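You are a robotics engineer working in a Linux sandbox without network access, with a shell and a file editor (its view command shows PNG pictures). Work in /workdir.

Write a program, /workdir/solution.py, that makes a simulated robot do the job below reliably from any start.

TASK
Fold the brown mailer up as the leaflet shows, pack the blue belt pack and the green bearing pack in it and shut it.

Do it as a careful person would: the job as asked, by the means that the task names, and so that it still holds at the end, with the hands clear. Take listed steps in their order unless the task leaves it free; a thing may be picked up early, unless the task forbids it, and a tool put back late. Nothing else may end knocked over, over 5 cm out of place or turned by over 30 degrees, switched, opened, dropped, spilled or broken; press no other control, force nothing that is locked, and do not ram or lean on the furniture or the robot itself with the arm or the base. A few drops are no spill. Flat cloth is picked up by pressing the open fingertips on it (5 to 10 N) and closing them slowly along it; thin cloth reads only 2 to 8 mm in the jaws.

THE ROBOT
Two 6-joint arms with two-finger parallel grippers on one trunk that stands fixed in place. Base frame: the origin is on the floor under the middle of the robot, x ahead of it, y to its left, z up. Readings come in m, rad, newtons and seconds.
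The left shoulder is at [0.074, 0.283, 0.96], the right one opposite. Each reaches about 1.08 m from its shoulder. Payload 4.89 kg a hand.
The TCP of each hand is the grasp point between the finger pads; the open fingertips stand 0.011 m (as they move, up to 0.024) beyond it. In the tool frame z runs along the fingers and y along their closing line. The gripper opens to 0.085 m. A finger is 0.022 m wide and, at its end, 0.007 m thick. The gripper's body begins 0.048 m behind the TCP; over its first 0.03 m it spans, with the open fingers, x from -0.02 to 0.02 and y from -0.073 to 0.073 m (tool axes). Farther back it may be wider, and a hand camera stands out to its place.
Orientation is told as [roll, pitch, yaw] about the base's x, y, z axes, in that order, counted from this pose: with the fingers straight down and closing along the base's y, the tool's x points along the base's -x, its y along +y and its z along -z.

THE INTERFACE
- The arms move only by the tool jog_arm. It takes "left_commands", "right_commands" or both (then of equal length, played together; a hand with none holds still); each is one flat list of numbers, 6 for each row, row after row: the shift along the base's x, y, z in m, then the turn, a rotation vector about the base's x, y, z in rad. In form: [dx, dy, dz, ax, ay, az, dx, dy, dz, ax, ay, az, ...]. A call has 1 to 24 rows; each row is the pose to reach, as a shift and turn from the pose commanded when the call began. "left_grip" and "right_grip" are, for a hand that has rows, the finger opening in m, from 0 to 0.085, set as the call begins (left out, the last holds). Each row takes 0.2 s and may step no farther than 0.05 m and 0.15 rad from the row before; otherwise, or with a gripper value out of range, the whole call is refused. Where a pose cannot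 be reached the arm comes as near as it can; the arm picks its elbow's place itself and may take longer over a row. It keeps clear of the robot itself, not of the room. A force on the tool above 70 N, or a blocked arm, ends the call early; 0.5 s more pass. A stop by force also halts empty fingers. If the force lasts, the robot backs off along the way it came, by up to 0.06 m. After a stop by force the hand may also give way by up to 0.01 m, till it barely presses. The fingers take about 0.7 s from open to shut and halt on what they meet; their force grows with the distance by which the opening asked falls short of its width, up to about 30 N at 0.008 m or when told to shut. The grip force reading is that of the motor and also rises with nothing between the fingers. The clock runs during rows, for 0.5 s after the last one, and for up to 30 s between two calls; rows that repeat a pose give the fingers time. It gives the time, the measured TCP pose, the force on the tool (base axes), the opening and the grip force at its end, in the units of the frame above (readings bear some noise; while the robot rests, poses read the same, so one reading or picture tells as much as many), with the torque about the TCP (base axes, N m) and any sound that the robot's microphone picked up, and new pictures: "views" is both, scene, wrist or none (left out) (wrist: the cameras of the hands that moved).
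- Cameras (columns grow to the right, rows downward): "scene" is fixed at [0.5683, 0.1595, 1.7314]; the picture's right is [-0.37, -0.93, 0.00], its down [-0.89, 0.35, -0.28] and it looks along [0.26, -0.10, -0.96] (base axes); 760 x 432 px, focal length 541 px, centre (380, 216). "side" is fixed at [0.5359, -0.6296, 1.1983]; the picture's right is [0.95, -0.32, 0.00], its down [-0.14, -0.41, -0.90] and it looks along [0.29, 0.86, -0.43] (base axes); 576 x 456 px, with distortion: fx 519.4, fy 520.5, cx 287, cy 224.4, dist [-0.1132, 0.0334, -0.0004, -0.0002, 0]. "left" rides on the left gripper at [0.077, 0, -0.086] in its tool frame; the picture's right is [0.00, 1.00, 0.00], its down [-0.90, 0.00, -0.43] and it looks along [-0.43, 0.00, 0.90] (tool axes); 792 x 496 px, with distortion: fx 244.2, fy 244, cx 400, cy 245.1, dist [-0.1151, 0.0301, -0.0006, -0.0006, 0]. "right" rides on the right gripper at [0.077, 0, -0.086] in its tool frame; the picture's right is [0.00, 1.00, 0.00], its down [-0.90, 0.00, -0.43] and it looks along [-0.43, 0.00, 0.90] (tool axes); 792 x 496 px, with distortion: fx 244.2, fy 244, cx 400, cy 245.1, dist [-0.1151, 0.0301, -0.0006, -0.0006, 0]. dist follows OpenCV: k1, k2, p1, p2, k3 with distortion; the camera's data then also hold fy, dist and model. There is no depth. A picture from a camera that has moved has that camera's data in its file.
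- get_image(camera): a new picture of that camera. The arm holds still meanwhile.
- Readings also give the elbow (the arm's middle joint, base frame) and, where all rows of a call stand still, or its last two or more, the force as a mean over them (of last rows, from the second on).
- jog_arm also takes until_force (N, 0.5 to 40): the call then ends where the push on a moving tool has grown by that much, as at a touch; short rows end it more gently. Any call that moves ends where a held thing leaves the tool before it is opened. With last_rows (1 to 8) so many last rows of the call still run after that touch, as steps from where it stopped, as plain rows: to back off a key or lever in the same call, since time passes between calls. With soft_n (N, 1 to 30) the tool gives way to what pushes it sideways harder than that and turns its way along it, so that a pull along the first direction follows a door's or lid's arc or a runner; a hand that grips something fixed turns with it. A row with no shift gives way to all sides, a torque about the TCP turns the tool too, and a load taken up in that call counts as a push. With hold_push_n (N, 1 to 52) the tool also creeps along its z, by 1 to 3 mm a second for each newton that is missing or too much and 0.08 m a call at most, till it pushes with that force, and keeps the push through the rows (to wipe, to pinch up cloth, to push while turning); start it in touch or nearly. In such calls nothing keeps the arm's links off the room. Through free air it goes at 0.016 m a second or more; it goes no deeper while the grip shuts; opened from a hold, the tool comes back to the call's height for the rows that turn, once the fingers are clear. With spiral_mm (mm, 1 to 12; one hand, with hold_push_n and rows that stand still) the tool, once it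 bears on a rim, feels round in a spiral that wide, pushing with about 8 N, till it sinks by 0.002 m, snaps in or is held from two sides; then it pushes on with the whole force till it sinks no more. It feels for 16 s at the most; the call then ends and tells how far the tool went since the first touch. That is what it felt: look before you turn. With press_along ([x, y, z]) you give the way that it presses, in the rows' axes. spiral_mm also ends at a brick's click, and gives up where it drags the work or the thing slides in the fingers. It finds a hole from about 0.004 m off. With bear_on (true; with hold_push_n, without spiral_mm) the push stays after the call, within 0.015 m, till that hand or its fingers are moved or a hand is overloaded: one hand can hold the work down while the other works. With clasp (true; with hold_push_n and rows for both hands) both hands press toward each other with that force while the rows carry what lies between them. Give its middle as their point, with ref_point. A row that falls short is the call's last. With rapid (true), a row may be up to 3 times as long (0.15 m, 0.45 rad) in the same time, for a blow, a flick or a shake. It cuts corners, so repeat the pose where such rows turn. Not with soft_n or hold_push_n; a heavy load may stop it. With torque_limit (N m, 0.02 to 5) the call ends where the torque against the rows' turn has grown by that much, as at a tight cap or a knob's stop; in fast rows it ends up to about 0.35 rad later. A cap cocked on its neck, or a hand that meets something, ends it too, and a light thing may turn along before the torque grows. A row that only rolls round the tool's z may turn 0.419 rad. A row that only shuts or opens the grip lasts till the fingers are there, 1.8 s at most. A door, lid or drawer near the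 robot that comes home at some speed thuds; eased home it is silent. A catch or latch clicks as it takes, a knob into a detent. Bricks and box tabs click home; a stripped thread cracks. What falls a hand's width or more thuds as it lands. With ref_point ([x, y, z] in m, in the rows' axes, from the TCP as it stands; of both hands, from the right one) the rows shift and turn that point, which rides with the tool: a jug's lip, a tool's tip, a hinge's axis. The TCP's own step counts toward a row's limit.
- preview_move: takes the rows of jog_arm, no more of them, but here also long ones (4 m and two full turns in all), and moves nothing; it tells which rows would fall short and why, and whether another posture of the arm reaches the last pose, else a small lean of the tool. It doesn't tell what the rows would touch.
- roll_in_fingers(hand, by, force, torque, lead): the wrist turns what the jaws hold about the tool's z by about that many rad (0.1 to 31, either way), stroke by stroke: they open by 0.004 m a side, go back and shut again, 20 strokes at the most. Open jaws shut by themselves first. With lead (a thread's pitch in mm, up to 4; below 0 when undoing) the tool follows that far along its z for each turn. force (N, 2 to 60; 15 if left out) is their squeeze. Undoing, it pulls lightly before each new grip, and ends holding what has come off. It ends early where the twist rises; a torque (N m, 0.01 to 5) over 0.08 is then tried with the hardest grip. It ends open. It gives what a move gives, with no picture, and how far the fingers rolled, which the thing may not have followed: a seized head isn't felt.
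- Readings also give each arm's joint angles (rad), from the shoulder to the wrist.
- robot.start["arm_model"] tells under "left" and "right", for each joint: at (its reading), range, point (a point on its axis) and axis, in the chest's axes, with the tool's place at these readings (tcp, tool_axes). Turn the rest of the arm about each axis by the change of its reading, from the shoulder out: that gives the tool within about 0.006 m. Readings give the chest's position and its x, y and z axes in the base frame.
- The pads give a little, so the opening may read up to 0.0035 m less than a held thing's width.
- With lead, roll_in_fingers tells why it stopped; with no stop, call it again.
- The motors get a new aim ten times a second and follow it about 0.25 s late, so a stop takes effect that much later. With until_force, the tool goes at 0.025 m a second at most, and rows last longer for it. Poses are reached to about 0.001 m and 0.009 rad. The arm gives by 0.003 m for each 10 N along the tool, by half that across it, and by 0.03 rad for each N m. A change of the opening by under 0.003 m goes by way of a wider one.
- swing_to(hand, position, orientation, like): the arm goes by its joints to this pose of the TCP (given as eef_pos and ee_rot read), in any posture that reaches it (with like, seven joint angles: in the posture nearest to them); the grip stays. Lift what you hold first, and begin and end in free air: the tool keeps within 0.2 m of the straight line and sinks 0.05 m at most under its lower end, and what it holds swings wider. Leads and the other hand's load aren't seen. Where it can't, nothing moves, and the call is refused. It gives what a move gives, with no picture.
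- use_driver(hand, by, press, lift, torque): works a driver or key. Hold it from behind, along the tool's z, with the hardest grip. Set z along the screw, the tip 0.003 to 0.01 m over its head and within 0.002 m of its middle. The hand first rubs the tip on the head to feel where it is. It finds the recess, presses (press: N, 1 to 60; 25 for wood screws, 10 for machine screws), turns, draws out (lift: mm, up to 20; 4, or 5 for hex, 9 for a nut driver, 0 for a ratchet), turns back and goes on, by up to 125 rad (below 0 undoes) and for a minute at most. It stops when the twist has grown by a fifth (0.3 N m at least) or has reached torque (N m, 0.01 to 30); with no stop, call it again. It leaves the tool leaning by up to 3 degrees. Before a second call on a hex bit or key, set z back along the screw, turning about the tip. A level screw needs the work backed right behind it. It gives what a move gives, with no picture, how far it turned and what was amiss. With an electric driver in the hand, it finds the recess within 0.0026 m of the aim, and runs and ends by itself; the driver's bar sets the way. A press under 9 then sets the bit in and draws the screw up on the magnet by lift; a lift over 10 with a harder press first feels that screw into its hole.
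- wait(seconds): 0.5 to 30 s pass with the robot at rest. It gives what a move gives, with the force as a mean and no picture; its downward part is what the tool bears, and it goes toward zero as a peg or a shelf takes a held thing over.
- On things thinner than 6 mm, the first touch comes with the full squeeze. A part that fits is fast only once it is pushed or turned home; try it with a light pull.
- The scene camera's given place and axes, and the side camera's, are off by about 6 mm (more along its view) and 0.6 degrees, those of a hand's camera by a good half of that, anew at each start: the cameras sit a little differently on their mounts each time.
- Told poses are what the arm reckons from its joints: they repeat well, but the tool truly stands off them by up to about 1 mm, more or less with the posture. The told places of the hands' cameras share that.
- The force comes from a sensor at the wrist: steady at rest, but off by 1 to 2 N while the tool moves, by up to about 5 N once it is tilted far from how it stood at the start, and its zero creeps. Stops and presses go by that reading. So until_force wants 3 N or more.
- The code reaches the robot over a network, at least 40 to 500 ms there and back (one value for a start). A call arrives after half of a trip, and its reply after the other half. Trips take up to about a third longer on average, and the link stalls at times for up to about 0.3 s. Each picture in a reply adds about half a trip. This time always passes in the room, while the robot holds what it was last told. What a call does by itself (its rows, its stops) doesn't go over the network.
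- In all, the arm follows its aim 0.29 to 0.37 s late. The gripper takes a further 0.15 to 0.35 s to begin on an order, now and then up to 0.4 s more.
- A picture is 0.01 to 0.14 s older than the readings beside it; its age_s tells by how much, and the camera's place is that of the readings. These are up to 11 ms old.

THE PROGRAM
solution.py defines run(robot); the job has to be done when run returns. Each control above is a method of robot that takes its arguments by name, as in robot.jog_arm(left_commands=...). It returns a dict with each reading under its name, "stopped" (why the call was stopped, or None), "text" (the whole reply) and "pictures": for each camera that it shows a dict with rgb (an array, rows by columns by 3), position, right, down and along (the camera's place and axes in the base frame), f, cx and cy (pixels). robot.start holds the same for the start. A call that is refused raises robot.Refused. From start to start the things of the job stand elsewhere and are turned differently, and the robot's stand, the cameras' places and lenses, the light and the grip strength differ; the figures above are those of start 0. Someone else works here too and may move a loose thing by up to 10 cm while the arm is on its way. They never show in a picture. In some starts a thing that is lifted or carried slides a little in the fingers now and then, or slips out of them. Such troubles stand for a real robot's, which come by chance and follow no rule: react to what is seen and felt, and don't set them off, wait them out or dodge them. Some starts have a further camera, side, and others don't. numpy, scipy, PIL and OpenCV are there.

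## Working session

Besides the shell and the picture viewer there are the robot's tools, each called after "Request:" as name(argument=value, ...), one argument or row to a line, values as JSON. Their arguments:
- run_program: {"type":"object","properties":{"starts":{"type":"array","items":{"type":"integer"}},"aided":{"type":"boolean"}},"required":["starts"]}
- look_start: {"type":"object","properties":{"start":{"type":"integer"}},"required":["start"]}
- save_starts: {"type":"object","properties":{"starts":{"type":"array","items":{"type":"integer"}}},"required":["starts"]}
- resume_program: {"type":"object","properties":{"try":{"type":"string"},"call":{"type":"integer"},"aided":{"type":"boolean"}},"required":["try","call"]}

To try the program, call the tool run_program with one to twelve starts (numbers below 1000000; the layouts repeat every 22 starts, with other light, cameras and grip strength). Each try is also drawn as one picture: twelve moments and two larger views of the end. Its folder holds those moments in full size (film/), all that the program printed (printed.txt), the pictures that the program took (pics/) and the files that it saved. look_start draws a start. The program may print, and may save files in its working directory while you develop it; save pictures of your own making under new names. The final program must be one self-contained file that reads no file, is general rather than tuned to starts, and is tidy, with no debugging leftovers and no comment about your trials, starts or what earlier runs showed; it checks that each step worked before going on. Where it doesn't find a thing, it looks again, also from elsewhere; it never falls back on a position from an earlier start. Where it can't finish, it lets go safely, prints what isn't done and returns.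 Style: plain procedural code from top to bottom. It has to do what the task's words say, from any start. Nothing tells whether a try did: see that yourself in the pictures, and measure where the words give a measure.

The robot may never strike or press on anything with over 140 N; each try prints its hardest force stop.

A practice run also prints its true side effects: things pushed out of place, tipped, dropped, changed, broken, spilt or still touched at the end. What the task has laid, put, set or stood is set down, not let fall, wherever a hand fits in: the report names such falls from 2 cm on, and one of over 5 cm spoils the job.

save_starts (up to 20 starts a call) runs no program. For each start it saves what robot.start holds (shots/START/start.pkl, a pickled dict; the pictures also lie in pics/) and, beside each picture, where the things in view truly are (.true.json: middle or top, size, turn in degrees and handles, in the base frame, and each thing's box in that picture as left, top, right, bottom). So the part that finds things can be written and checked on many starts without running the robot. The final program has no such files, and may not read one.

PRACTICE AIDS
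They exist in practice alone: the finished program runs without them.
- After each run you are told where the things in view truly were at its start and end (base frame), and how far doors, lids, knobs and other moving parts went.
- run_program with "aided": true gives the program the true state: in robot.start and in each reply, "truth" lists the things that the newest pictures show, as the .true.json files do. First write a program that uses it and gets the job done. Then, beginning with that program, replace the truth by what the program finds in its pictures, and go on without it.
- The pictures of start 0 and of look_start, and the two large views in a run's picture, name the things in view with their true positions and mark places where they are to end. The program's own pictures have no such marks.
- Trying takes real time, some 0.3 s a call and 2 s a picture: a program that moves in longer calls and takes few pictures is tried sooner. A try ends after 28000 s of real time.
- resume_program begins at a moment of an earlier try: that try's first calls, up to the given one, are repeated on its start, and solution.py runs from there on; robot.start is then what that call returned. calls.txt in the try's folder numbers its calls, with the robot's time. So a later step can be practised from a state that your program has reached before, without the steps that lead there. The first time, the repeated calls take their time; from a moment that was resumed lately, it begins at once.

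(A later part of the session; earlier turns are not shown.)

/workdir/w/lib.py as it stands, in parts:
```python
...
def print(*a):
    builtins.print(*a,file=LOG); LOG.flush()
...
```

```bash
cd /workdir; ./lg | sed -E 's/ (lbe|lfe|rbe|rfe|liw|low|lwt|riw|row|rwt)=(8[6-9]|9[0-4])//g'
```

```text
/workdir/runs/029_start7
   A  #3 [0, 0, 2] -86.0 0 bw=89 fw=87 LW=45 RW=47
   A  #11 [1, 65, 1] -86.0 0 bw=89 fw=87 LW=45 RW=47
   A  #13 [0, 0, 1] -86.0 0 bw=89 fw=87 LW=45 l=-54 RW=47
grip #15 L[-258.9 250.6 6.0] F[0.6 -0.3 -0.1] w44.1
over #16 L[0.3 0.4 17.9] F[0.2 0.5 -0.6] w44.1
   A  #17 [0, 0, 1] -86.0 0 bw=89 fw=87 l=-54
down #18 L[0.3 0.7 9.2] F[0.9 0.0 1.0] w44.1
   A open #20 [1, 2, 1] -86.0 0 bw=89 fw=87 l=-53
   A  #22 [1, 2, 1] -86.0 0 bw=89 fw=87 LW=45 l=-53 RW=47
(array([ 0.6096,  2.1213, 11.    ]), 0.08872966230872237)
push #25 L[-0.6 -5.9 8.5] F[0.1 0.3 -0.1]
   A  #27 [1, 2, 1] -86.0 0 bw=89 fw=87 LW=45 RW=47
(array([ 0.3878, 28.1971, 11.    ]), 0.08872966230872237)
   A  #29 [0, 0, 1] -86.0 0 bw=89 fw=87 LW=45 l=-53 RW=47
grip #31 R[261.5 193.9 3.9] F[0.3 -0.7 -0.4] w74.9
over #32 R[-0.0 -19.2 15.5] F[0.1 -0.2 -1.0] w74.9
   A  #33 [0, 0, 1] -86.0 0 bw=89 fw=87 l=-53
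down #34 R[0.2 -18.9 7.2] F[-0.0 -0.5 1.0] w74.9
   A open #36 [0, 0, 1] -86.0 0 bw=89 fw=87 l=-53
   A  #38 [0, 0, 1] -86.0 0 bw=89 fw=87 l=-53
(array([ -0.1366, -19.629 ,  11.    ]), -0.024684236535875925)
   !!#39 right hand out of reach, approached as far as the arm can: row 7 (row 7: joint 3 at its end (1 is at the shoulder); short by 0.006 m and 0.035 rad)
BAD #39 L[-200.2 -14.8 140.1] F[0.7 -0.2 -0.7] R[0.7 96.1 154.0] F[-0.0 -0.4 -0.4] w69.8
  File "solution.py", line 368, in run
    crease_flap('right')
    ~~~~~~~~~~~^^^^^^^^^
  File "solution.py", line 354, in crease_flap
    go(h,[F(-62,0,70,70),F(-62,0,70,2)],70,hold=1); rep('astride',(h,)); angles((h,),'','f0')
    ~~^^^^^^^^^^^^^^^^^^^^^^^^^^^^^^^^^^^^^^^^^^^^
  File "solution.py", line 138, in go
    return move(**{h:path,h[0]+'g':w},**kw)
  File "solution.py", line 120, in move
    if 'out of reach' in r['text'] or 'thud' in r['text']: rep('BAD'); raise SystemError('reach or thud')
                                                                       ^^^^^^^^^^^^^^^^^^^^^^^^^^^^^^^^^^
SystemError: reach or thud
```

```bash
cd /workdir; ls
```

```text
__pycache__
lg
mk
pics
runs
shots
solution.py
start0
w
```

```bash
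cd /workdir; cat w/lib.py; cat mk lg
```

```text
import numpy as np, cv2, builtins
from scipy.spatial.transform import Rotation as Rot
np.set_printoptions(precision=4, suppress=True, linewidth=200)
R0=np.diag([-1.,1.,-1.])
S={}
LOG=open('log.txt','w')
def print(*a):
    builtins.print(*a,file=LOG); LOG.flush()
def sd(a): return np.sin(np.radians(a))
def cd(a): return np.cos(np.radians(a))
def rv(v): return Rot.from_rotvec(v).as_matrix()
def rx(a): return rv([np.radians(a),0,0])
def ry(a): return rv([0,np.radians(a),0])
def rz(a): return rv([0,0,np.radians(a)])
def unit(v):
    v=np.asarray(v,float); return v/np.linalg.norm(v)
def V(*a): return np.array(a,float)
def pose_of(r,h):
    return np.array(r[h+'_eef_pos'],float), Rot.from_euler('xyz',r[h+'_ee_rot']).as_matrix()@R0
def init(robot):
    S['robot']=robot; S['r']=robot.start; S['n']=0
    if 'left_eef_pos' not in robot.start: S['r']=robot.wait(seconds=0.5); S['n']+=1
    S['cmd']={h:pose_of(S['r'],h) for h in('left','right')}
    S['w']={h:S['r'][h+'_grip_width']*1000 for h in('left','right')}
    S['T']={}; S['seen']=[]
    truth(robot.start)
def truth(r):
    t=r.get('truth')
    if t is None: return
    S['seen']=[x['name'] for x in t]
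    for x in t: S['T'][x['name']]=x
def setframe(x,y,a):
    S['o']=np.array([x,y,0.740]); S['M']=rz(a); S['yaw']=a
def frame():
    m=S['T']['brown mailer']; c=V(*m['centre'][:2]); a=m['yaw']
    ref={'left outer wall':(-93.3,0),'right outer wall':(93.3,0),'front wall':(0,-56.5),'back wall':(0,56.5)}
    A=[(0,0)];B=[c]
    for k,p in ref.items():
        if 'brown mailer '+k in S['seen']: A.append(p); B.append(V(*S['T']['brown mailer '+k]['pivot'][:2]))
    A=V(*A)/1000;B=V(*B)
    if len(A)>2:
        a0=A-A.mean(0);b0=B-B.mean(0)
        a2=np.degrees(np.arctan2((a0[:,0]*b0[:,1]-a0[:,1]*b0[:,0]).sum(),(a0*b0).sum())); a=float(np.clip(a2,a-.5,a+.5))
    c=(B-A@rz(a)[:2,:2].T).mean(0)
    setframe(c[0],c[1],a)
def W(p): return S['o']+S['M']@(np.asarray(p,float)/1000)
def L(p): return S['M'].T@(np.asarray(p,float)-S['o'])*1000
def ori(z,x):
    z=unit(z); x=np.asarray(x,float); x=unit(x-z*(x@z))
    return np.stack([x,np.cross(z,x),z],1)
def lean(t,az,cam):
    """hand leaning by t toward azimuth az (0=+x, -90=front); cam = azimuth of the camera before leaning"""
    return rv(np.radians(t)*V(-sd(az),cd(az),0))@ori([0,0,-1],[cd(cam),sd(cam),0])
def tipz(w):
    y=37.0-(85-w)/2
    return 11+np.sqrt(57.5**2-y*y)-44.0
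def tip(p,R,off=(0,0,24)):
    R=S['M']@R
    return W(p)-R@(np.asarray(off,float)/1000), R
def tipnow(h,off=None):
    p,R=pose_of(S['r'],h)
    if off is None: off=(0,0,tipz(min(85,S['r'][h+'_grip_width']*1000)))
    return L(p+R@V(*off)/1000)
def force(h): return S['M'].T@np.array(S['r'][h+'_force'])
def rep(tag='',hands=('left','right')):
    r=S['r']; s='%s #%d'%(tag,S['n'])
    for h in hands:
        s+=' %s%s F%s'%(h[0].upper(),np.round(tipnow(h),1).tolist(),np.round(force(h),1).tolist())
        if r[h+'_grip_width']>0.0003: s+=' w%.1f'%(r[h+'_grip_width']*1000)
    print(s.replace(', ',' '))
def short(k): return ''.join(w[0] for w in k[13:].split()).replace('llw','LW').replace('rlw','RW')
def image(c,name=None):
    r=S['robot'].get_image(camera=c); truth(r); S['n']+=1
    if name: cv2.imwrite(name+'.png',r['pictures'][c]['rgb'][...,::-1])
    return r['pictures'][c]
def angles(cams=('scene',),tag='',name=None):
    seen=[]
    for c in cams:
        image(c,name and name+'_'+c); seen+=S['seen']
    S['seen']=seen
    m=S['T']['brown mailer']
    if 'o' not in S: frame()
    for e in ('front','back'):
        k='brown mailer %s wall'%e
        for q in ('left','right'):
            t='brown mailer %s %s ear'%(q,e)
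            if k not in seen and t in seen:
                a=S['M'].T@V(*S['T'][t]['axis']); a*=np.sign(a[2])
                S['T'][k]=dict(now=np.degrees(np.arctan2(a[2],a[1]*(1 if e=='back' else -1)))); S['est']=S.get('est',[])+[k]; seen=seen+[k]
    print('   A',tag,'#%d'%S['n'],np.round(L(m['centre'])).astype(int).tolist() if 'brown mailer' in seen else '?',m['yaw'],m['tilt'],' '.join('%s=%.0f'%(short(k),v['now']) for k,v in sorted(S['T'].items()) if 'now' in v and k in seen and abs(v['now'])>1.5))
def sync(h): S['cmd'][h]=pose_of(S['r'],h)
def note(r):
    t=[l for l in r['text'].split('\n') if not l.startswith(('left_','right_','time_s','chest','left joints','right joints'))]
    t=[l for l in t if 'changed by as much as was asked' not in l and not (l.startswith('stops so far') and len(l)<50)]
    t+=['%s=%s'%(k,r[k]) for k in r if 'sound' in k and r[k]]
    if t: print('   !!#%d'%S['n'],' | '.join(t)[:230])
def move(left=None,right=None,step=0.04,astep=0.14,lg=None,rg=None,hold=0,**kw):
    paths={h:(p if isinstance(p,list) else [p]) for h,p in(('left',left),('right',right)) if p is not None}
    n=max(len(p) for p in paths.values())
    rows={h:[] for h in paths}; cur={h:S['cmd'][h] for h in paths}
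    for i in range(n):
        tg={h:paths[h][min(i,len(paths[h])-1)] for h in paths}
        dr={h:Rot.from_matrix(tg[h][1]@cur[h][1].T).as_rotvec() for h in paths}
        k=max(1,max(int(np.ceil(max(np.linalg.norm(tg[h][0]-cur[h][0])/step,np.linalg.norm(dr[h])/astep)-1e-6)) for h in paths))
        for h in paths:
            for j in range(1,k+1):
                rows[h].append((cur[h][0]+(tg[h][0]-cur[h][0])*j/k, rv(dr[h]*j/k)@cur[h][1]))
        cur=tg
    for h in paths: rows[h]+=[rows[h][-1]]*hold
    N=len(next(iter(rows.values())))
    for i in range(0,N,24):
        a=dict(kw)
        for h in paths:
            p0,Q=S['cmd'][h]
            a[h+'_commands']=[float(v) for p,R in rows[h][i:i+24] for v in np.r_[p-p0,Rot.from_matrix(R@Q.T).as_rotvec()]]
        if lg is not None and i==0: a['left_grip']=lg/1000
        if rg is not None and i==0: a['right_grip']=rg/1000
        r=S['robot'].jog_arm(**a); S['r']=r; truth(r); S['n']+=1; note(r)
        if r['stopped'] and 'passed its limit' in r['stopped']: rep('HARD'); angles(('scene','left','right'),'hard','hard'); raise SystemError('hard stop')
        if 'out of reach' in r['text'] or 'thud' in r['text']: rep('BAD'); raise SystemError('reach or thud')
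        if r['stopped'] and 'left the tool' in r['stopped']:
            for h in paths: sync(h)
            return move(**{h:rows[h][i+1:] or rows[h][-1:] for h in paths},step=step,astep=astep,**kw)
        if r['stopped']:
            for h in paths:
                pts=[S['cmd'][h]]+rows[h][i:i+24]; m=pose_of(r,h)[0]; best=None
                for (p,P),(q,Q) in zip(pts,pts[1:]):
                    t=np.clip((m-p)@(q-p)/max((q-p)@(q-p),1e-12),0,1); x=p+t*(q-p); e=np.linalg.norm(x-m)
                    if best is None or e<best[0]: best=(e,(x,rv(t*Rot.from_matrix(Q@P.T).as_rotvec())@P))
                S['cmd'][h]=best[1] if best[0]<0.003 else pose_of(r,h)
            break
        for h in paths:
            S['cmd'][h]=rows[h][min(i+23,N-1)]
            e=np.linalg.norm(S['cmd'][h][0]-pose_of(r,h)[0])
            if e>0.02: print('   off',h,round(e*1000))
    return r
def go(h,path,w=None,**kw):
    return move(**{h:path,h[0]+'g':w},**kw)
def shift(h,d):
    p,R=S['cmd'][h]; return p+S['M']@(np.asarray(d,float)/1000),R
def back(h,d):
    p,R=S['cmd'][h]; return p-R[:,2]*d/1000,R
def bear(h,n=22):
    go(h,shift(h,[0,0,-25]),until_force=4)
    go(h,shift(h,[0,0,0]),hold=5,hold_push_n=n,bear_on=True,press_along=[0,0,-1]); sync(h)
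def unbear(h):
    w=S['r'][h+'_grip_width']*1000
    go(h,shift(h,[0,0,14]),w+4 if w>5 else None,hold=1); sync(h)
HANDS=('left','right')
SG={'left':-1,'right':1}
OTHER={'left':'right','right':'left'}
#!/bin/bash
cd /workdir; cat w/lib.py w/steps.py w/r.py > solution.py; python3 -m py_compile solution.py
python3 w/chk.py solution.py
#!/bin/bash
d=$(ls -d /workdir/runs/* | tail -1); echo $d; cut -c1-240 $d/log.txt; cut -c1-300 $d/printed.txt | tail -12
```

```bash
cd /workdir; cat w/steps.py; cat w/r.py
```

```text
def hinge(k): return S['T']['brown mailer '+k]['now']
def pull(goal):
    R=lean(0,0,-90)
    P=lambda h,dx,z: tip([SG[h]*(148+dx),67+dx,z],R)
    move(left=P('left',5,120),right=P('right',5,120),lg=0,rg=0)
    move(left=P('left',5,10),right=P('right',5,10))
    z={}
    for h in HANDS:
        go(h,P(h,5,-5),until_force=3); z[h]=tipnow(h)[2]; rep('table',(h,))
    a=V(S['o'][0],S['o'][1],S['yaw']); path={h:[] for h in HANDS}
    for t in np.linspace(0,1,8):
        setframe(*(a+(V(*goal)-a)*t))
        for h in HANDS: path[h].append(P(h,0,z[h]+0.3))
    move(**path,step=0.012,hold=1); rep('pulled')
    move(**{h:[P(h,3,2),P(h,3,100)] for h in HANDS})
    angles(('left','right')); frame()
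def back_wall():
    RL=lean(65,180,0)
    RH=lean(52,-90,-90); off=(11,0,tipz(60))
    H=lambda x,y,z: tip([x,y,z],RH,off)
    move(left=tip([-170,175,60],RL),right=H(0,-100,25),rg=60)
    go('right',H(0,-100,-24),step=0.008,hold=1); angles(('left',),'seesaw')
    go('left',[tip([-160,175,13],RL),tip([-72,175,13],RL)],step=0.03); rep('under')
    go('right',[H(0,-100,10)],step=0.008)
    go('right',[H(0,-100,55),H(-10,-8,55),H(-10,-8,20)]); angles(('right',),'propped'); bear('right',28); rep('hold'); angles(('right',),'held')
    def at(a):
        t=np.clip((a-30)/60,0,1)
        r=np.interp(a,[85,120],[118,80]); d=np.interp(a,[10,60,140,170],[12,9,11,12])
        return tip([-72,56.5+r*cd(a)+d*sd(a),1.5+r*sd(a)-d*cd(a)],lean(65,180-20*t,-20*t))
    go('left',[at(a) for a in list(range(20,111,10))+[100,90,80,70,60,50]],hold=1); rep('arc'); angles(('left',))
    RS=lean(0,0,0); Q=lambda z: tip([188,12,z],RS,(0,0,tipz(50)))
    unbear('right'); go('right',[H(-10,-15,60),Q(90),Q(14)],50,hold=1); bear('right',28); angles(('left',),'side')
    go('left',[at(a) for a in range(60,161,10)],hold=1); rep('arc'); angles(('left',))
    go('left',[at(a) for a in range(165,181,5)],until_force=10); rep('arc'); angles(('left','scene'),'top','top')
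    R=S['M'].T@at(90)[1]
    go('left',[at(a) for a in range(165,59,-10)]+[tip([-190,135,110],R)]); unbear('right'); go('right',Q(120)); angles(('right',),'rest'); frame()
def hold_base(h):
    s=SG[h]; R=lean(0,0,-90); P=lambda x,y,z: tip([s*x,y,z],R,(0,0,tipz(40)))
    go(h,[P(200,5,130),P(32,5,110),P(32,17,50),P(32,17,14)],40,hold=1); bear(h,25); rep('hold')
def free_base(h):
    s=SG[h]; R=lean(0,0,-90); P=lambda x,y,z: tip([s*x,y,z],R,(0,0,tipz(40)))
    unbear(h); go(h,[P(32,10,50),P(32,5,110),P(200,0,130)])
def front_wall():
    R=lean(45,-90,-90); X=62
    def at(a):
        r=np.interp(a,[0,90,140],[50,42,42]); d=np.interp(a,[0,45,90,135,180],[15,13,9,2,9])
        return tip([X,-56.5-r*cd(a)-d*sd(a),1.5+r*sd(a)-d*cd(a)],R)
    go('right',[tip([150,-150,100],R),tip([X,-150,40],R),tip([X,-150,-22],R),tip([X,-112,-22],R)],0,hold=1)
    go('right',[at(a) for a in range(10,131,10)],hold=1); rep('arc'); angles(('right',))
    go('right',[at(a) for a in range(140,161,10)],hold=1); rep('arc'); angles(('right',))
    go('right',[at(a) for a in range(165,186,5)],until_force=12); rep('arc'); angles(('right',),'top','ftop')
    go('right',[at(a) for a in range(165,59,-15)]+[tip([X,-120,60],R),tip([X,-120,110],R)]); angles(('right',),'rest'); frame()
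def ear_point(s,e,b,f,h=24,r=36,t=10):
    u=V(0,e*cd(b),sd(b)); m=V(0,-e*sd(b),cd(b)); x=V(s,0,0)
    return V(s*90,e*56.5,1.5)+h*u+r*(cd(f)*x+sd(f)*m)+t*(sd(f)*x-cd(f)*m)
def ears(h,top=160):
    s=SG[h]; az=90-90*s
    for e,k in ((-1,'front wall'),(1,'back wall')):
        b=hinge(k)
        Rf=lambda f: rx(np.interp(f,[30,120],[-e*(95-b),12*(e>0)]))@lean(np.interp(f,[30,110],[45,25]),az,-90)
        at=lambda f: tip(ear_point(s,e,b,f),Rf(f))
        p=ear_point(s,e,b,0,t=28); R=Rf(0)
        go(h,[tip([s*180,p[1],110],R),tip([s*175,p[1],50],R),tip(p,R)],0,hold=1)
        go(h,[at(f) for f in np.linspace(0,top,12)],hold=1); rep('ear',(h,)); angles((h,))
        go(h,[at(f) for f in np.linspace(top-15,60,6)]+[tip([s*150,e*45,45],Rf(60)),tip([s*180,e*45,110],Rf(60))]); angles((h,),'rest')
def lift_side(h):
    s=SG[h]; R=lean(50,-90,-90)
    def at(a):
        r=95; d=np.interp(a,[0,90],[13,8]); y=np.interp(a,[0,15],[-46,-40])
        return tip([s*(93.3+r*cd(a)+d*sd(a)),y,1.5+r*sd(a)-d*cd(a)],R)
    go(h,[tip([s*190,-90,100],R),tip([s*188,-80,-25],R),tip([s*188,-47,-25],R)],0,hold=1)
    go(h,[at(a) for a in range(0,81,10)],hold=1); rep('lift',(h,)); angles((h,))
    go(h,[at(a) for a in range(70,19,-10)]+[shift_tip(at(20),[0,-45,0]),shift_tip(at(20),[s*40,-45,90])]); angles((h,),'rest')
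def shift_tip(P,d): return P[0]+S['M']@V(*d)/1000,P[1]
def right_walls(h):
    s=SG[h]; az=90-90*s
    for e in (1,-1):
        R=rx(-e*20)@lean(45,az,-90)
        P=lambda x,y,z: tip([s*x,e*y,z],R)
        go(h,[P(180,100,110),P(150,100,50),P(76,100,42)],0,hold=1)
        go(h,[P(76,66,42)],step=0.012,hold=1); rep('right',(h,)); angles((h,))
        go(h,[P(76,100,42),P(150,100,50),P(180,100,110)]); angles((h,),'rest')
def vee(a,r):
    k=min(0.62*a,45+0.25*a); c=V(93.3-6.8*sd(k),59.5+6.8*cd(k))
    return c+r*V(-sd(a),cd(a)),V(cd(a),sd(a))
def wrap_R(h,t):
    s=SG[h]; return lean(t,90-90*s,-90)@ry(-15)
def wrap_side(h):
    s=SG[h]; w=59; Y=-4
    def P(x,z,t): return tip([s*x,Y,z],wrap_R(h,t),(0,s*(w/2+3),tipz(w)-1))
    A=lambda a: P(93.3+99*cd(a)+4.5*sd(a),1.5+99*sd(a)-4.5*cd(a),48)
    def B(a):
        p,n=vee(a,np.interp(a,[20,50,80,90],[32,22,22,30])); return P(*(p+4.5*n),np.interp(a,[60,90],[48,42]))
    go(h,[P(245,120,48),P(235,62,48),P(200,62,48)],w,hold=1)
    go(h,[A(a) for a in range(40,91,10)]+[B(a) for a in range(10,91,10)],hold=1); rep('over'); angles((h,),'','w2')
    squeeze(h,[100])
def squeeze(h,As):
    s=SG[h]; Y=-4
    def C(a):
        p,n=vee(a,36); p=p+1.5*n; q=V(95.3,24); d=q-p; v=np.linalg.norm(d); c=(p+q)/2
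        return tip([s*c[0],Y,c[1]],wrap_R(h,np.degrees(np.arctan2(-d[1],d[0]))),(0,0,tipz(v))),v
    for a in As:
        p,v=C(a); go(h,p); go(h,p,v,hold=2); rep('C%d'%a,(h,)); angles((h,),'','w3_%d'%a)
def ear_press(h):
    s=SG[h]; R=lean(70,90-90*s,90+90*s)
    P=lambda z,w,x=94: tip([s*x,0,z],R,(-11,0,tipz(w)-14))
    go(h,[P(130,85,190),P(72,85,150),P(72,85)],85,hold=1); angles((h,),'above','e0')
    go(h,P(54,85),step=0.003,until_force=6); rep('touch',(h,)); angles((h,),'','e1')
    for z,w in ((56,76),(55,68),(53,60),(51,52)):
        go(h,P(z,w),w,step=0.003,hold=3); rep('press',(h,)); angles((h,),'','e1_%d'%w)
def ear_release(h):
    s=SG[h]
    go(h,shift(h,[0,0,16]),60,step=0.006,hold=1); go(h,[shift(h,[s*60,0,10]),shift(h,[s*110,0,80])])
def free_far(h):
    s=SG[h]; R=lean(20,90-90*s,-90)
    unbear(h); go(h,[tip([s*45,0,110],R),tip([s*150,0,140],R)])
def guard(n=18):
    for h in HANDS:
        if np.linalg.norm(force(h))>n and not S['r'].get(h+'_still pressing with') and not any(k.startswith(h+'_still') for k in S['r']):
            rep('GUARD'); angles(('scene','left','right'),'g','g'); raise SystemError('guard')
def hold_far(h):
    s=SG[h]; R=lean(20,90-90*s,-90)
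    go(h,[tip([s*150,0,130],R),tip([s*45,0,110],R),tip([s*45,0,16],R)],0,hold=1); bear(h,25); rep('hold')
def about_x(P,y,z,a):
    """pose P turned by a about the mailer's x axis through (y,z)"""
    Q=S['M']@rx(a)@S['M'].T; c=W([0,y,z]); return c+Q@(P[0]-c),Q@P[1]
def ear_pinch(h):
    s=SG[h]
    P=lambda y,z,f,x=92: tip([s*x,y,z],lean(f,-90,-90))
    go(h,[P(-40,120,35,150),P(-30,80,35,94)],26,hold=1)
    for e,y,f in ((-1,-17,35),(1,29,15)):
        p=P(y,36,f); go(h,[P(y-10,75,f,94),P(y,36,f,93)],26,hold=1); go(h,p,0,hold=3); rep('pinch',(h,))
        go(h,[about_x(p,e*56.5,1.5,e*a) for a in range(4,23,3)],hold=1); rep('turned',(h,)); angles((h,),'','p%d'%e)
        go(h,[about_x(p,e*56.5,1.5,e*a) for a in (17,12)],hold=1)
        go(h,shift(h,[0,0,0]),26,hold=3); go(h,shift(h,[0,-8,45])); angles((h,),'rest')
    go(h,[P(-5,70,35,94),P(8.5,28,35,93)],hold=1); angles((h,),'','p2')
    go(h,P(8.5,28,35,91),0,hold=3); rep('pinch',(h,)); angles((h,),'','p3')
    for z in (22,16,11):
        go(h,P(8.5,z,35,91),step=0.003,hold=1); rep('drag',(h,)); angles((h,),'','p4_%d'%z)
def ear_free(h):
    s=SG[h]
    go(h,shift(h,[0,0,2]),24,hold=3); go(h,[shift(h,[0,-25,60]),shift(h,[s*70,-40,110])])
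def ear_hold(h):
    s=SG[h]
    P=lambda y,z,f=35,x=91: tip([s*x,y,z],lean(f,-90,-90))
    go(h,[P(-40,120,35,150),P(-20,80,35,94),P(8.5,30,35,93)],26,hold=1)
    go(h,P(8.5,30),0,hold=3); rep('pinch',(h,)); angles((h,),'','p3')
    go(h,P(8.5,7),step=0.004,hold=1); rep('drag',(h,)); angles((h,))
    go(h,shift(h,[0,0,6]),step=0.003,hold=1); rep('ease',(h,)); angles((h,),'','p4')
def lid_back(h,top=90):
    R=lean(30,-90,-90); s=SG[h]
    def at(a,r=80): return tip([s*30,56.5+r*sd(a)-6*cd(a),59.5+r*cd(a)+6*sd(a)],R)
    go(h,[tip([s*150,0,170],R),tip([s*30,0,150],R),at(-10)],0)
    go(h,[at(b) for b in range(0,top+1,10)],hold=1); rep('lid',(h,)); angles((h,))
    go(h,[at(b) for b in range(top-10,9,-15)]+[tip([s*150,0,170],R)]); angles((h,),'rest')
def seat(h):
    s=SG[h]; P=lambda y,z,f: tip([s*90,y,z],lean(f,-90,-90))
    go(h,[P(5,25,25),P(22,24,35)],hold=1); rep('tilt',(h,)); angles((h,),'','s0')
    for z in (16,10,4,-2):
        go(h,P(22,z,35),step=0.003,hold=1); rep('seat',(h,)); angles((h,),'','s1_%d'%z)
        if force(h)[2]>30: break
    sync(h)
def roll_side(h):
    s=SG[h]
    wrap_side(h); guard(30); squeeze(h,[120,140,160,178])
    go(h,tip([s*90,-4,20],wrap_R(h,0)),step=0.004,hold=1)
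    go(h,shift(h,[0,0,0]),0,hold=3); rep('shut'); angles((h,),'','w4')
    go(h,shift(h,[0,0,0]),30,hold=4); angles((h,),'open','w6')
    R=lean(0,0,-90); P=lambda z: tip([s*88,0,z],R)
    go(h,[shift(h,[0,-10,65])],hold=1); go(h,[P(90),P(72)],0,hold=2); angles((h,),'free')
    go(h,P(50),until_force=16); rep('press',(h,)); angles((h,))
    go(h,P(100),hold=1); angles((h,),'off','w7')
def hold_roll(h):
    s=SG[h]; R=lean(0,0,-90); P=lambda z: tip([s*90,0,z],R)
    go(h,[P(100)],30,hold=2); go(h,P(25),hold=1); go(h,P(25),0,hold=3); go(h,P(22),hold=1); rep('roll')
def free_roll(h):
    s=SG[h]; R=lean(0,0,-90); P=lambda z,x=90: tip([s*x,0,z],R)
    go(h,P(25),30,hold=3); go(h,[P(100),P(140,170)])
def pack_pose(name):
    t=S['T'][name]; return L(t['centre']),t['yaw']-S['yaw']
def put(h,name,w,turn,at,zt):
    c,a=pack_pose(name); a=(a+turn)%180-180
    end=-90 if turn else (0 if a>-90 else -180)
    P=lambda x,y,z,a,ww: tip([x,y,z],lean(0,0,a),(0,0,tipz(ww)))
    go(h,[P(c[0],c[1],130,a,w)],85,hold=1); angles((h,)); c,b=pack_pose(name); a+=(b+turn-a+90)%180-90
    go(h,[P(c[0],c[1],40,a,w),P(c[0],c[1],zt,a,w)],min(85,w+22),hold=1); go(h,shift(h,[0,0,0]),0,hold=4); rep('grip',(h,))
    s=SG[h]
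    go(h,[P(c[0],c[1],zt+12,a,w),P(s*190,at[1],zt+12,end,w),P(s*170,at[1],zt+75,end,w),P(*at,zt+75,end,w),P(*at,zt+12,end,w)],hold=1); rep('over',(h,)); angles((h,),'','k1'+h)
    go(h,P(*at,zt-3,end,w),until_force=4); rep('down',(h,))
    go(h,shift(h,[0,0,0.5]),min(85,w+6),hold=3); angles((h,),'open'); go(h,P(*at,120,end,w),hold=1); angles((h,),'','k2'+h); print(pack_pose(name))
def push_blue(h):
    R=lean(0,0,-90); P=lambda y,z: tip([0,y,z],R)
    go(h,[P(-20,120)],0,hold=1); go(h,[P(-39,70),P(-39,9)],hold=1); go(h,P(-6,9),step=0.012,hold=1); rep('push',(h,))
    go(h,[P(-14,10),P(-14,110),tip([SG[h]*200,-14,140],R)]); angles((h,)); print(pack_pose('blue belt pack'))
def lid_pt(l,s,n=0,x=0):
    """point s along the lid, n off its outer face; l = lid angle from upright"""
    return V(x,56.5-s*sd(l)+n*cd(l),59.5+s*cd(l)+n*sd(l))
def crease_flap(h):
    X=0
    def F(l,t,w,r=1,pre=0):
        return tip(lid_pt(l,109.5-pre,0,X)+r*V(0,-sd(t),cd(t))+(w-3)/2*V(0,cd(t),sd(t)),rx(t)@CAMR,(0,0,tipz(w)))
    CAMR=lean(0,0,0 if h=='right' else -180)
    go(h,[F(-62,0,70,70),F(-62,0,70,2)],70,hold=1); rep('astride',(h,)); angles((h,),'','f0')
    for w in (55,40,25,10):
        go(h,F(-62,0,w,2),w,hold=2)
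    go(h,F(-62,0,3,2),0,hold=3); rep('pinch',(h,)); angles((h,),'','f1')
    go(h,[F(-62+t/6,t,3,2) for t in range(6,67,6)],hold=1); rep('bent',(h,)); angles((h,'left'),'','f2')
    go(h,[F(l,np.interp(l,[-50,0,24],[66,66,78]),3,2,1.5) for l in range(-48,25,6)],hold=1); rep('up',(h,)); angles((h,'left'),'','f3')
    go(h,[F(l,72,3,2) for l in (16,8)],hold=1)
    go(h,F(8,72,3,2),40,hold=3); go(h,F(8,72,3,80),hold=1); angles((h,'left'),'rest','f4')
def run(robot):
    init(robot); angles(('left','right','scene')); frame()
    go('right',shift('right',[110,0,40])); go('left',shift('left',[0,0,1.5]),hold=1); go('left',shift('left',[0,65,0]),step=0.015,hold=1)
    go('left',shift('left',[0,0,0]),30,hold=3); go('left',[shift('left',[0,-10,75]),shift('left',[-90,-40,115])]); angles(('left','right','scene')); frame()
    put('left','blue belt pack',45,0,(0,0),6); push_blue('left'); frame()
    put('right','green bearing pack',75,90,(0,-19),4); frame()
    crease_flap('right')
```

```bash
cd /workdir; ls runs/029_start7 runs/029_start7/film; ./lg | sed -E 's/ (lbe|lfe|rbe|rfe|liw|low|lwt|riw|row|rwt)=(8[6-9]|9[0-4])//g'; cat w/mos.py; ls start0/pics
```

```text
runs/029_start7:
calls.txt
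film
film.png
k1left_left.png
k1right_right.png
k2left_left.png
k2right_right.png
log.txt
pics
printed.txt
solution.py

runs/029_start7/film:
00_227s.png
01_242s.png
02_242s.png
03_254s.png
04_268s.png
05_280s.png
06_280s.png
07_289s.png
08_305s.png
09_321s.png
10_321s.png
11_334s.png
/workdir/runs/029_start7
   A  #3 [0, 0, 2] -86.0 0 bw=89 fw=87 LW=45 RW=47
   A  #11 [1, 65, 1] -86.0 0 bw=89 fw=87 LW=45 RW=47
   A  #13 [0, 0, 1] -86.0 0 bw=89 fw=87 LW=45 l=-54 RW=47
grip #15 L[-258.9 250.6 6.0] F[0.6 -0.3 -0.1] w44.1
over #16 L[0.3 0.4 17.9] F[0.2 0.5 -0.6] w44.1
   A  #17 [0, 0, 1] -86.0 0 bw=89 fw=87 l=-54
down #18 L[0.3 0.7 9.2] F[0.9 0.0 1.0] w44.1
   A open #20 [1, 2, 1] -86.0 0 bw=89 fw=87 l=-53
   A  #22 [1, 2, 1] -86.0 0 bw=89 fw=87 LW=45 l=-53 RW=47
(array([ 0.6096,  2.1213, 11.    ]), 0.08872966230872237)
push #25 L[-0.6 -5.9 8.5] F[0.1 0.3 -0.1]
   A  #27 [1, 2, 1] -86.0 0 bw=89 fw=87 LW=45 RW=47
(array([ 0.3878, 28.1971, 11.    ]), 0.08872966230872237)
   A  #29 [0, 0, 1] -86.0 0 bw=89 fw=87 LW=45 l=-53 RW=47
grip #31 R[261.5 193.9 3.9] F[0.3 -0.7 -0.4] w74.9
over #32 R[-0.0 -19.2 15.5] F[0.1 -0.2 -1.0] w74.9
   A  #33 [0, 0, 1] -86.0 0 bw=89 fw=87 l=-53
down #34 R[0.2 -18.9 7.2] F[-0.0 -0.5 1.0] w74.9
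   A open #36 [0, 0, 1] -86.0 0 bw=89 fw=87 l=-53
   A  #38 [0, 0, 1] -86.0 0 bw=89 fw=87 l=-53
(array([ -0.1366, -19.629 ,  11.    ]), -0.024684236535875925)
   !!#39 right hand out of reach, approached as far as the arm can: row 7 (row 7: joint 3 at its end (1 is at the shoulder); short by 0.006 m and 0.035 rad)
BAD #39 L[-200.2 -14.8 140.1] F[0.7 -0.2 -0.7] R[0.7 96.1 154.0] F[-0.0 -0.4 -0.4] w69.8
  File "solution.py", line 368, in run
    crease_flap('right')
    ~~~~~~~~~~~^^^^^^^^^
  File "solution.py", line 354, in crease_flap
    go(h,[F(-62,0,70,70),F(-62,0,70,2)],70,hold=1); rep('astride',(h,)); angles((h,),'','f0')
    ~~^^^^^^^^^^^^^^^^^^^^^^^^^^^^^^^^^^^^^^^^^^^^
  File "solution.py", line 138, in go
    return move(**{h:path,h[0]+'g':w},**kw)
  File "solution.py", line 120, in move
    if 'out of reach' in r['text'] or 'thud' in r['text']: rep('BAD'); raise SystemError('reach or thud')
                                                                       ^^^^^^^^^^^^^^^^^^^^^^^^^^^^^^^^^^
SystemError: reach or thud
import sys,cv2,numpy as np,glob
d=sorted(glob.glob('/workdir/runs/*'))[-1]
a=sys.argv[1:]
if a and a[0][:1]=='@': d=glob.glob('/workdir/runs/'+a[0][1:]+'*')[0]; a=a[1:]
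ims=[]
for n in a:
    f=sorted(glob.glob(d+'/'+n+'.png')+glob.glob(n if n[0]=='/' else '/none'))
    for g in f:
        i=cv2.imread(g); i=cv2.resize(i,(660,414)) if len(a)>1 or len(f)>1 else i
        cv2.putText(i,g.split('/')[-1],(5,18),0,0.55,(0,0,255),2); ims.append(i)
while len(ims)%2 and len(ims)>1: ims.append(ims[0]*0)
cv2.imwrite('/tmp/m.png',ims[0] if len(ims)==1 else np.vstack([np.hstack(ims[i:i+2]) for i in range(0,len(ims),2)]))
000_left.json
000_left.png
000_right.json
000_right.png
000_scene.json
000_scene.png
000_side.json
000_side.png
```

View /workdir/start0/pics/000_scene.png

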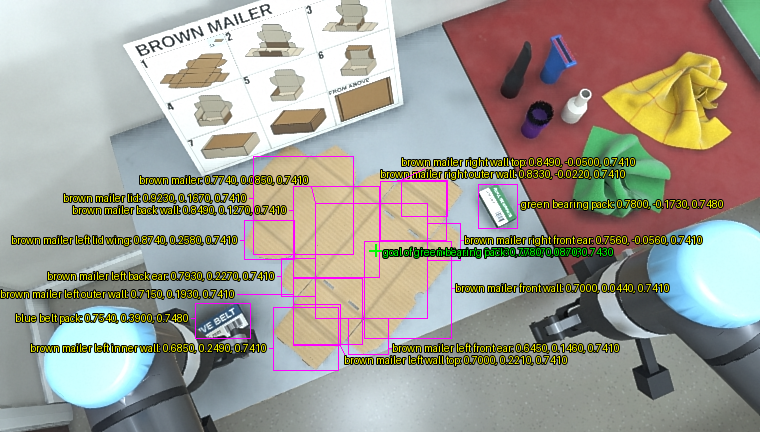

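```bash
cd /workdir; python3 w/mos.py k2right_right k2left_left /workdir/runs/029_start7/film/11_334s.png k1right_right; python3 -c "
import cv2; print(cv2.imread('/workdir/runs/029_start7/film/11_334s.png').shape)"; tail -15 runs/029_start7/calls.txt | cut -c1-200
```

```text
(400, 640, 3)
234 311.3 s jog_arm
235 314.0 s jog_arm
236 314.1 s get_image
237 317.4 s jog_arm
238 317.5 s get_image
239 319.2 s jog_arm
240 321.3 s jog_arm
241 326.6 s jog_arm
242 326.7 s get_image
243 328.1 s jog_arm
244 330.0 s jog_arm
245 330.1 s get_image
246 331.6 s jog_arm
247 331.8 s get_image
248 333.9 s jog_arm
```

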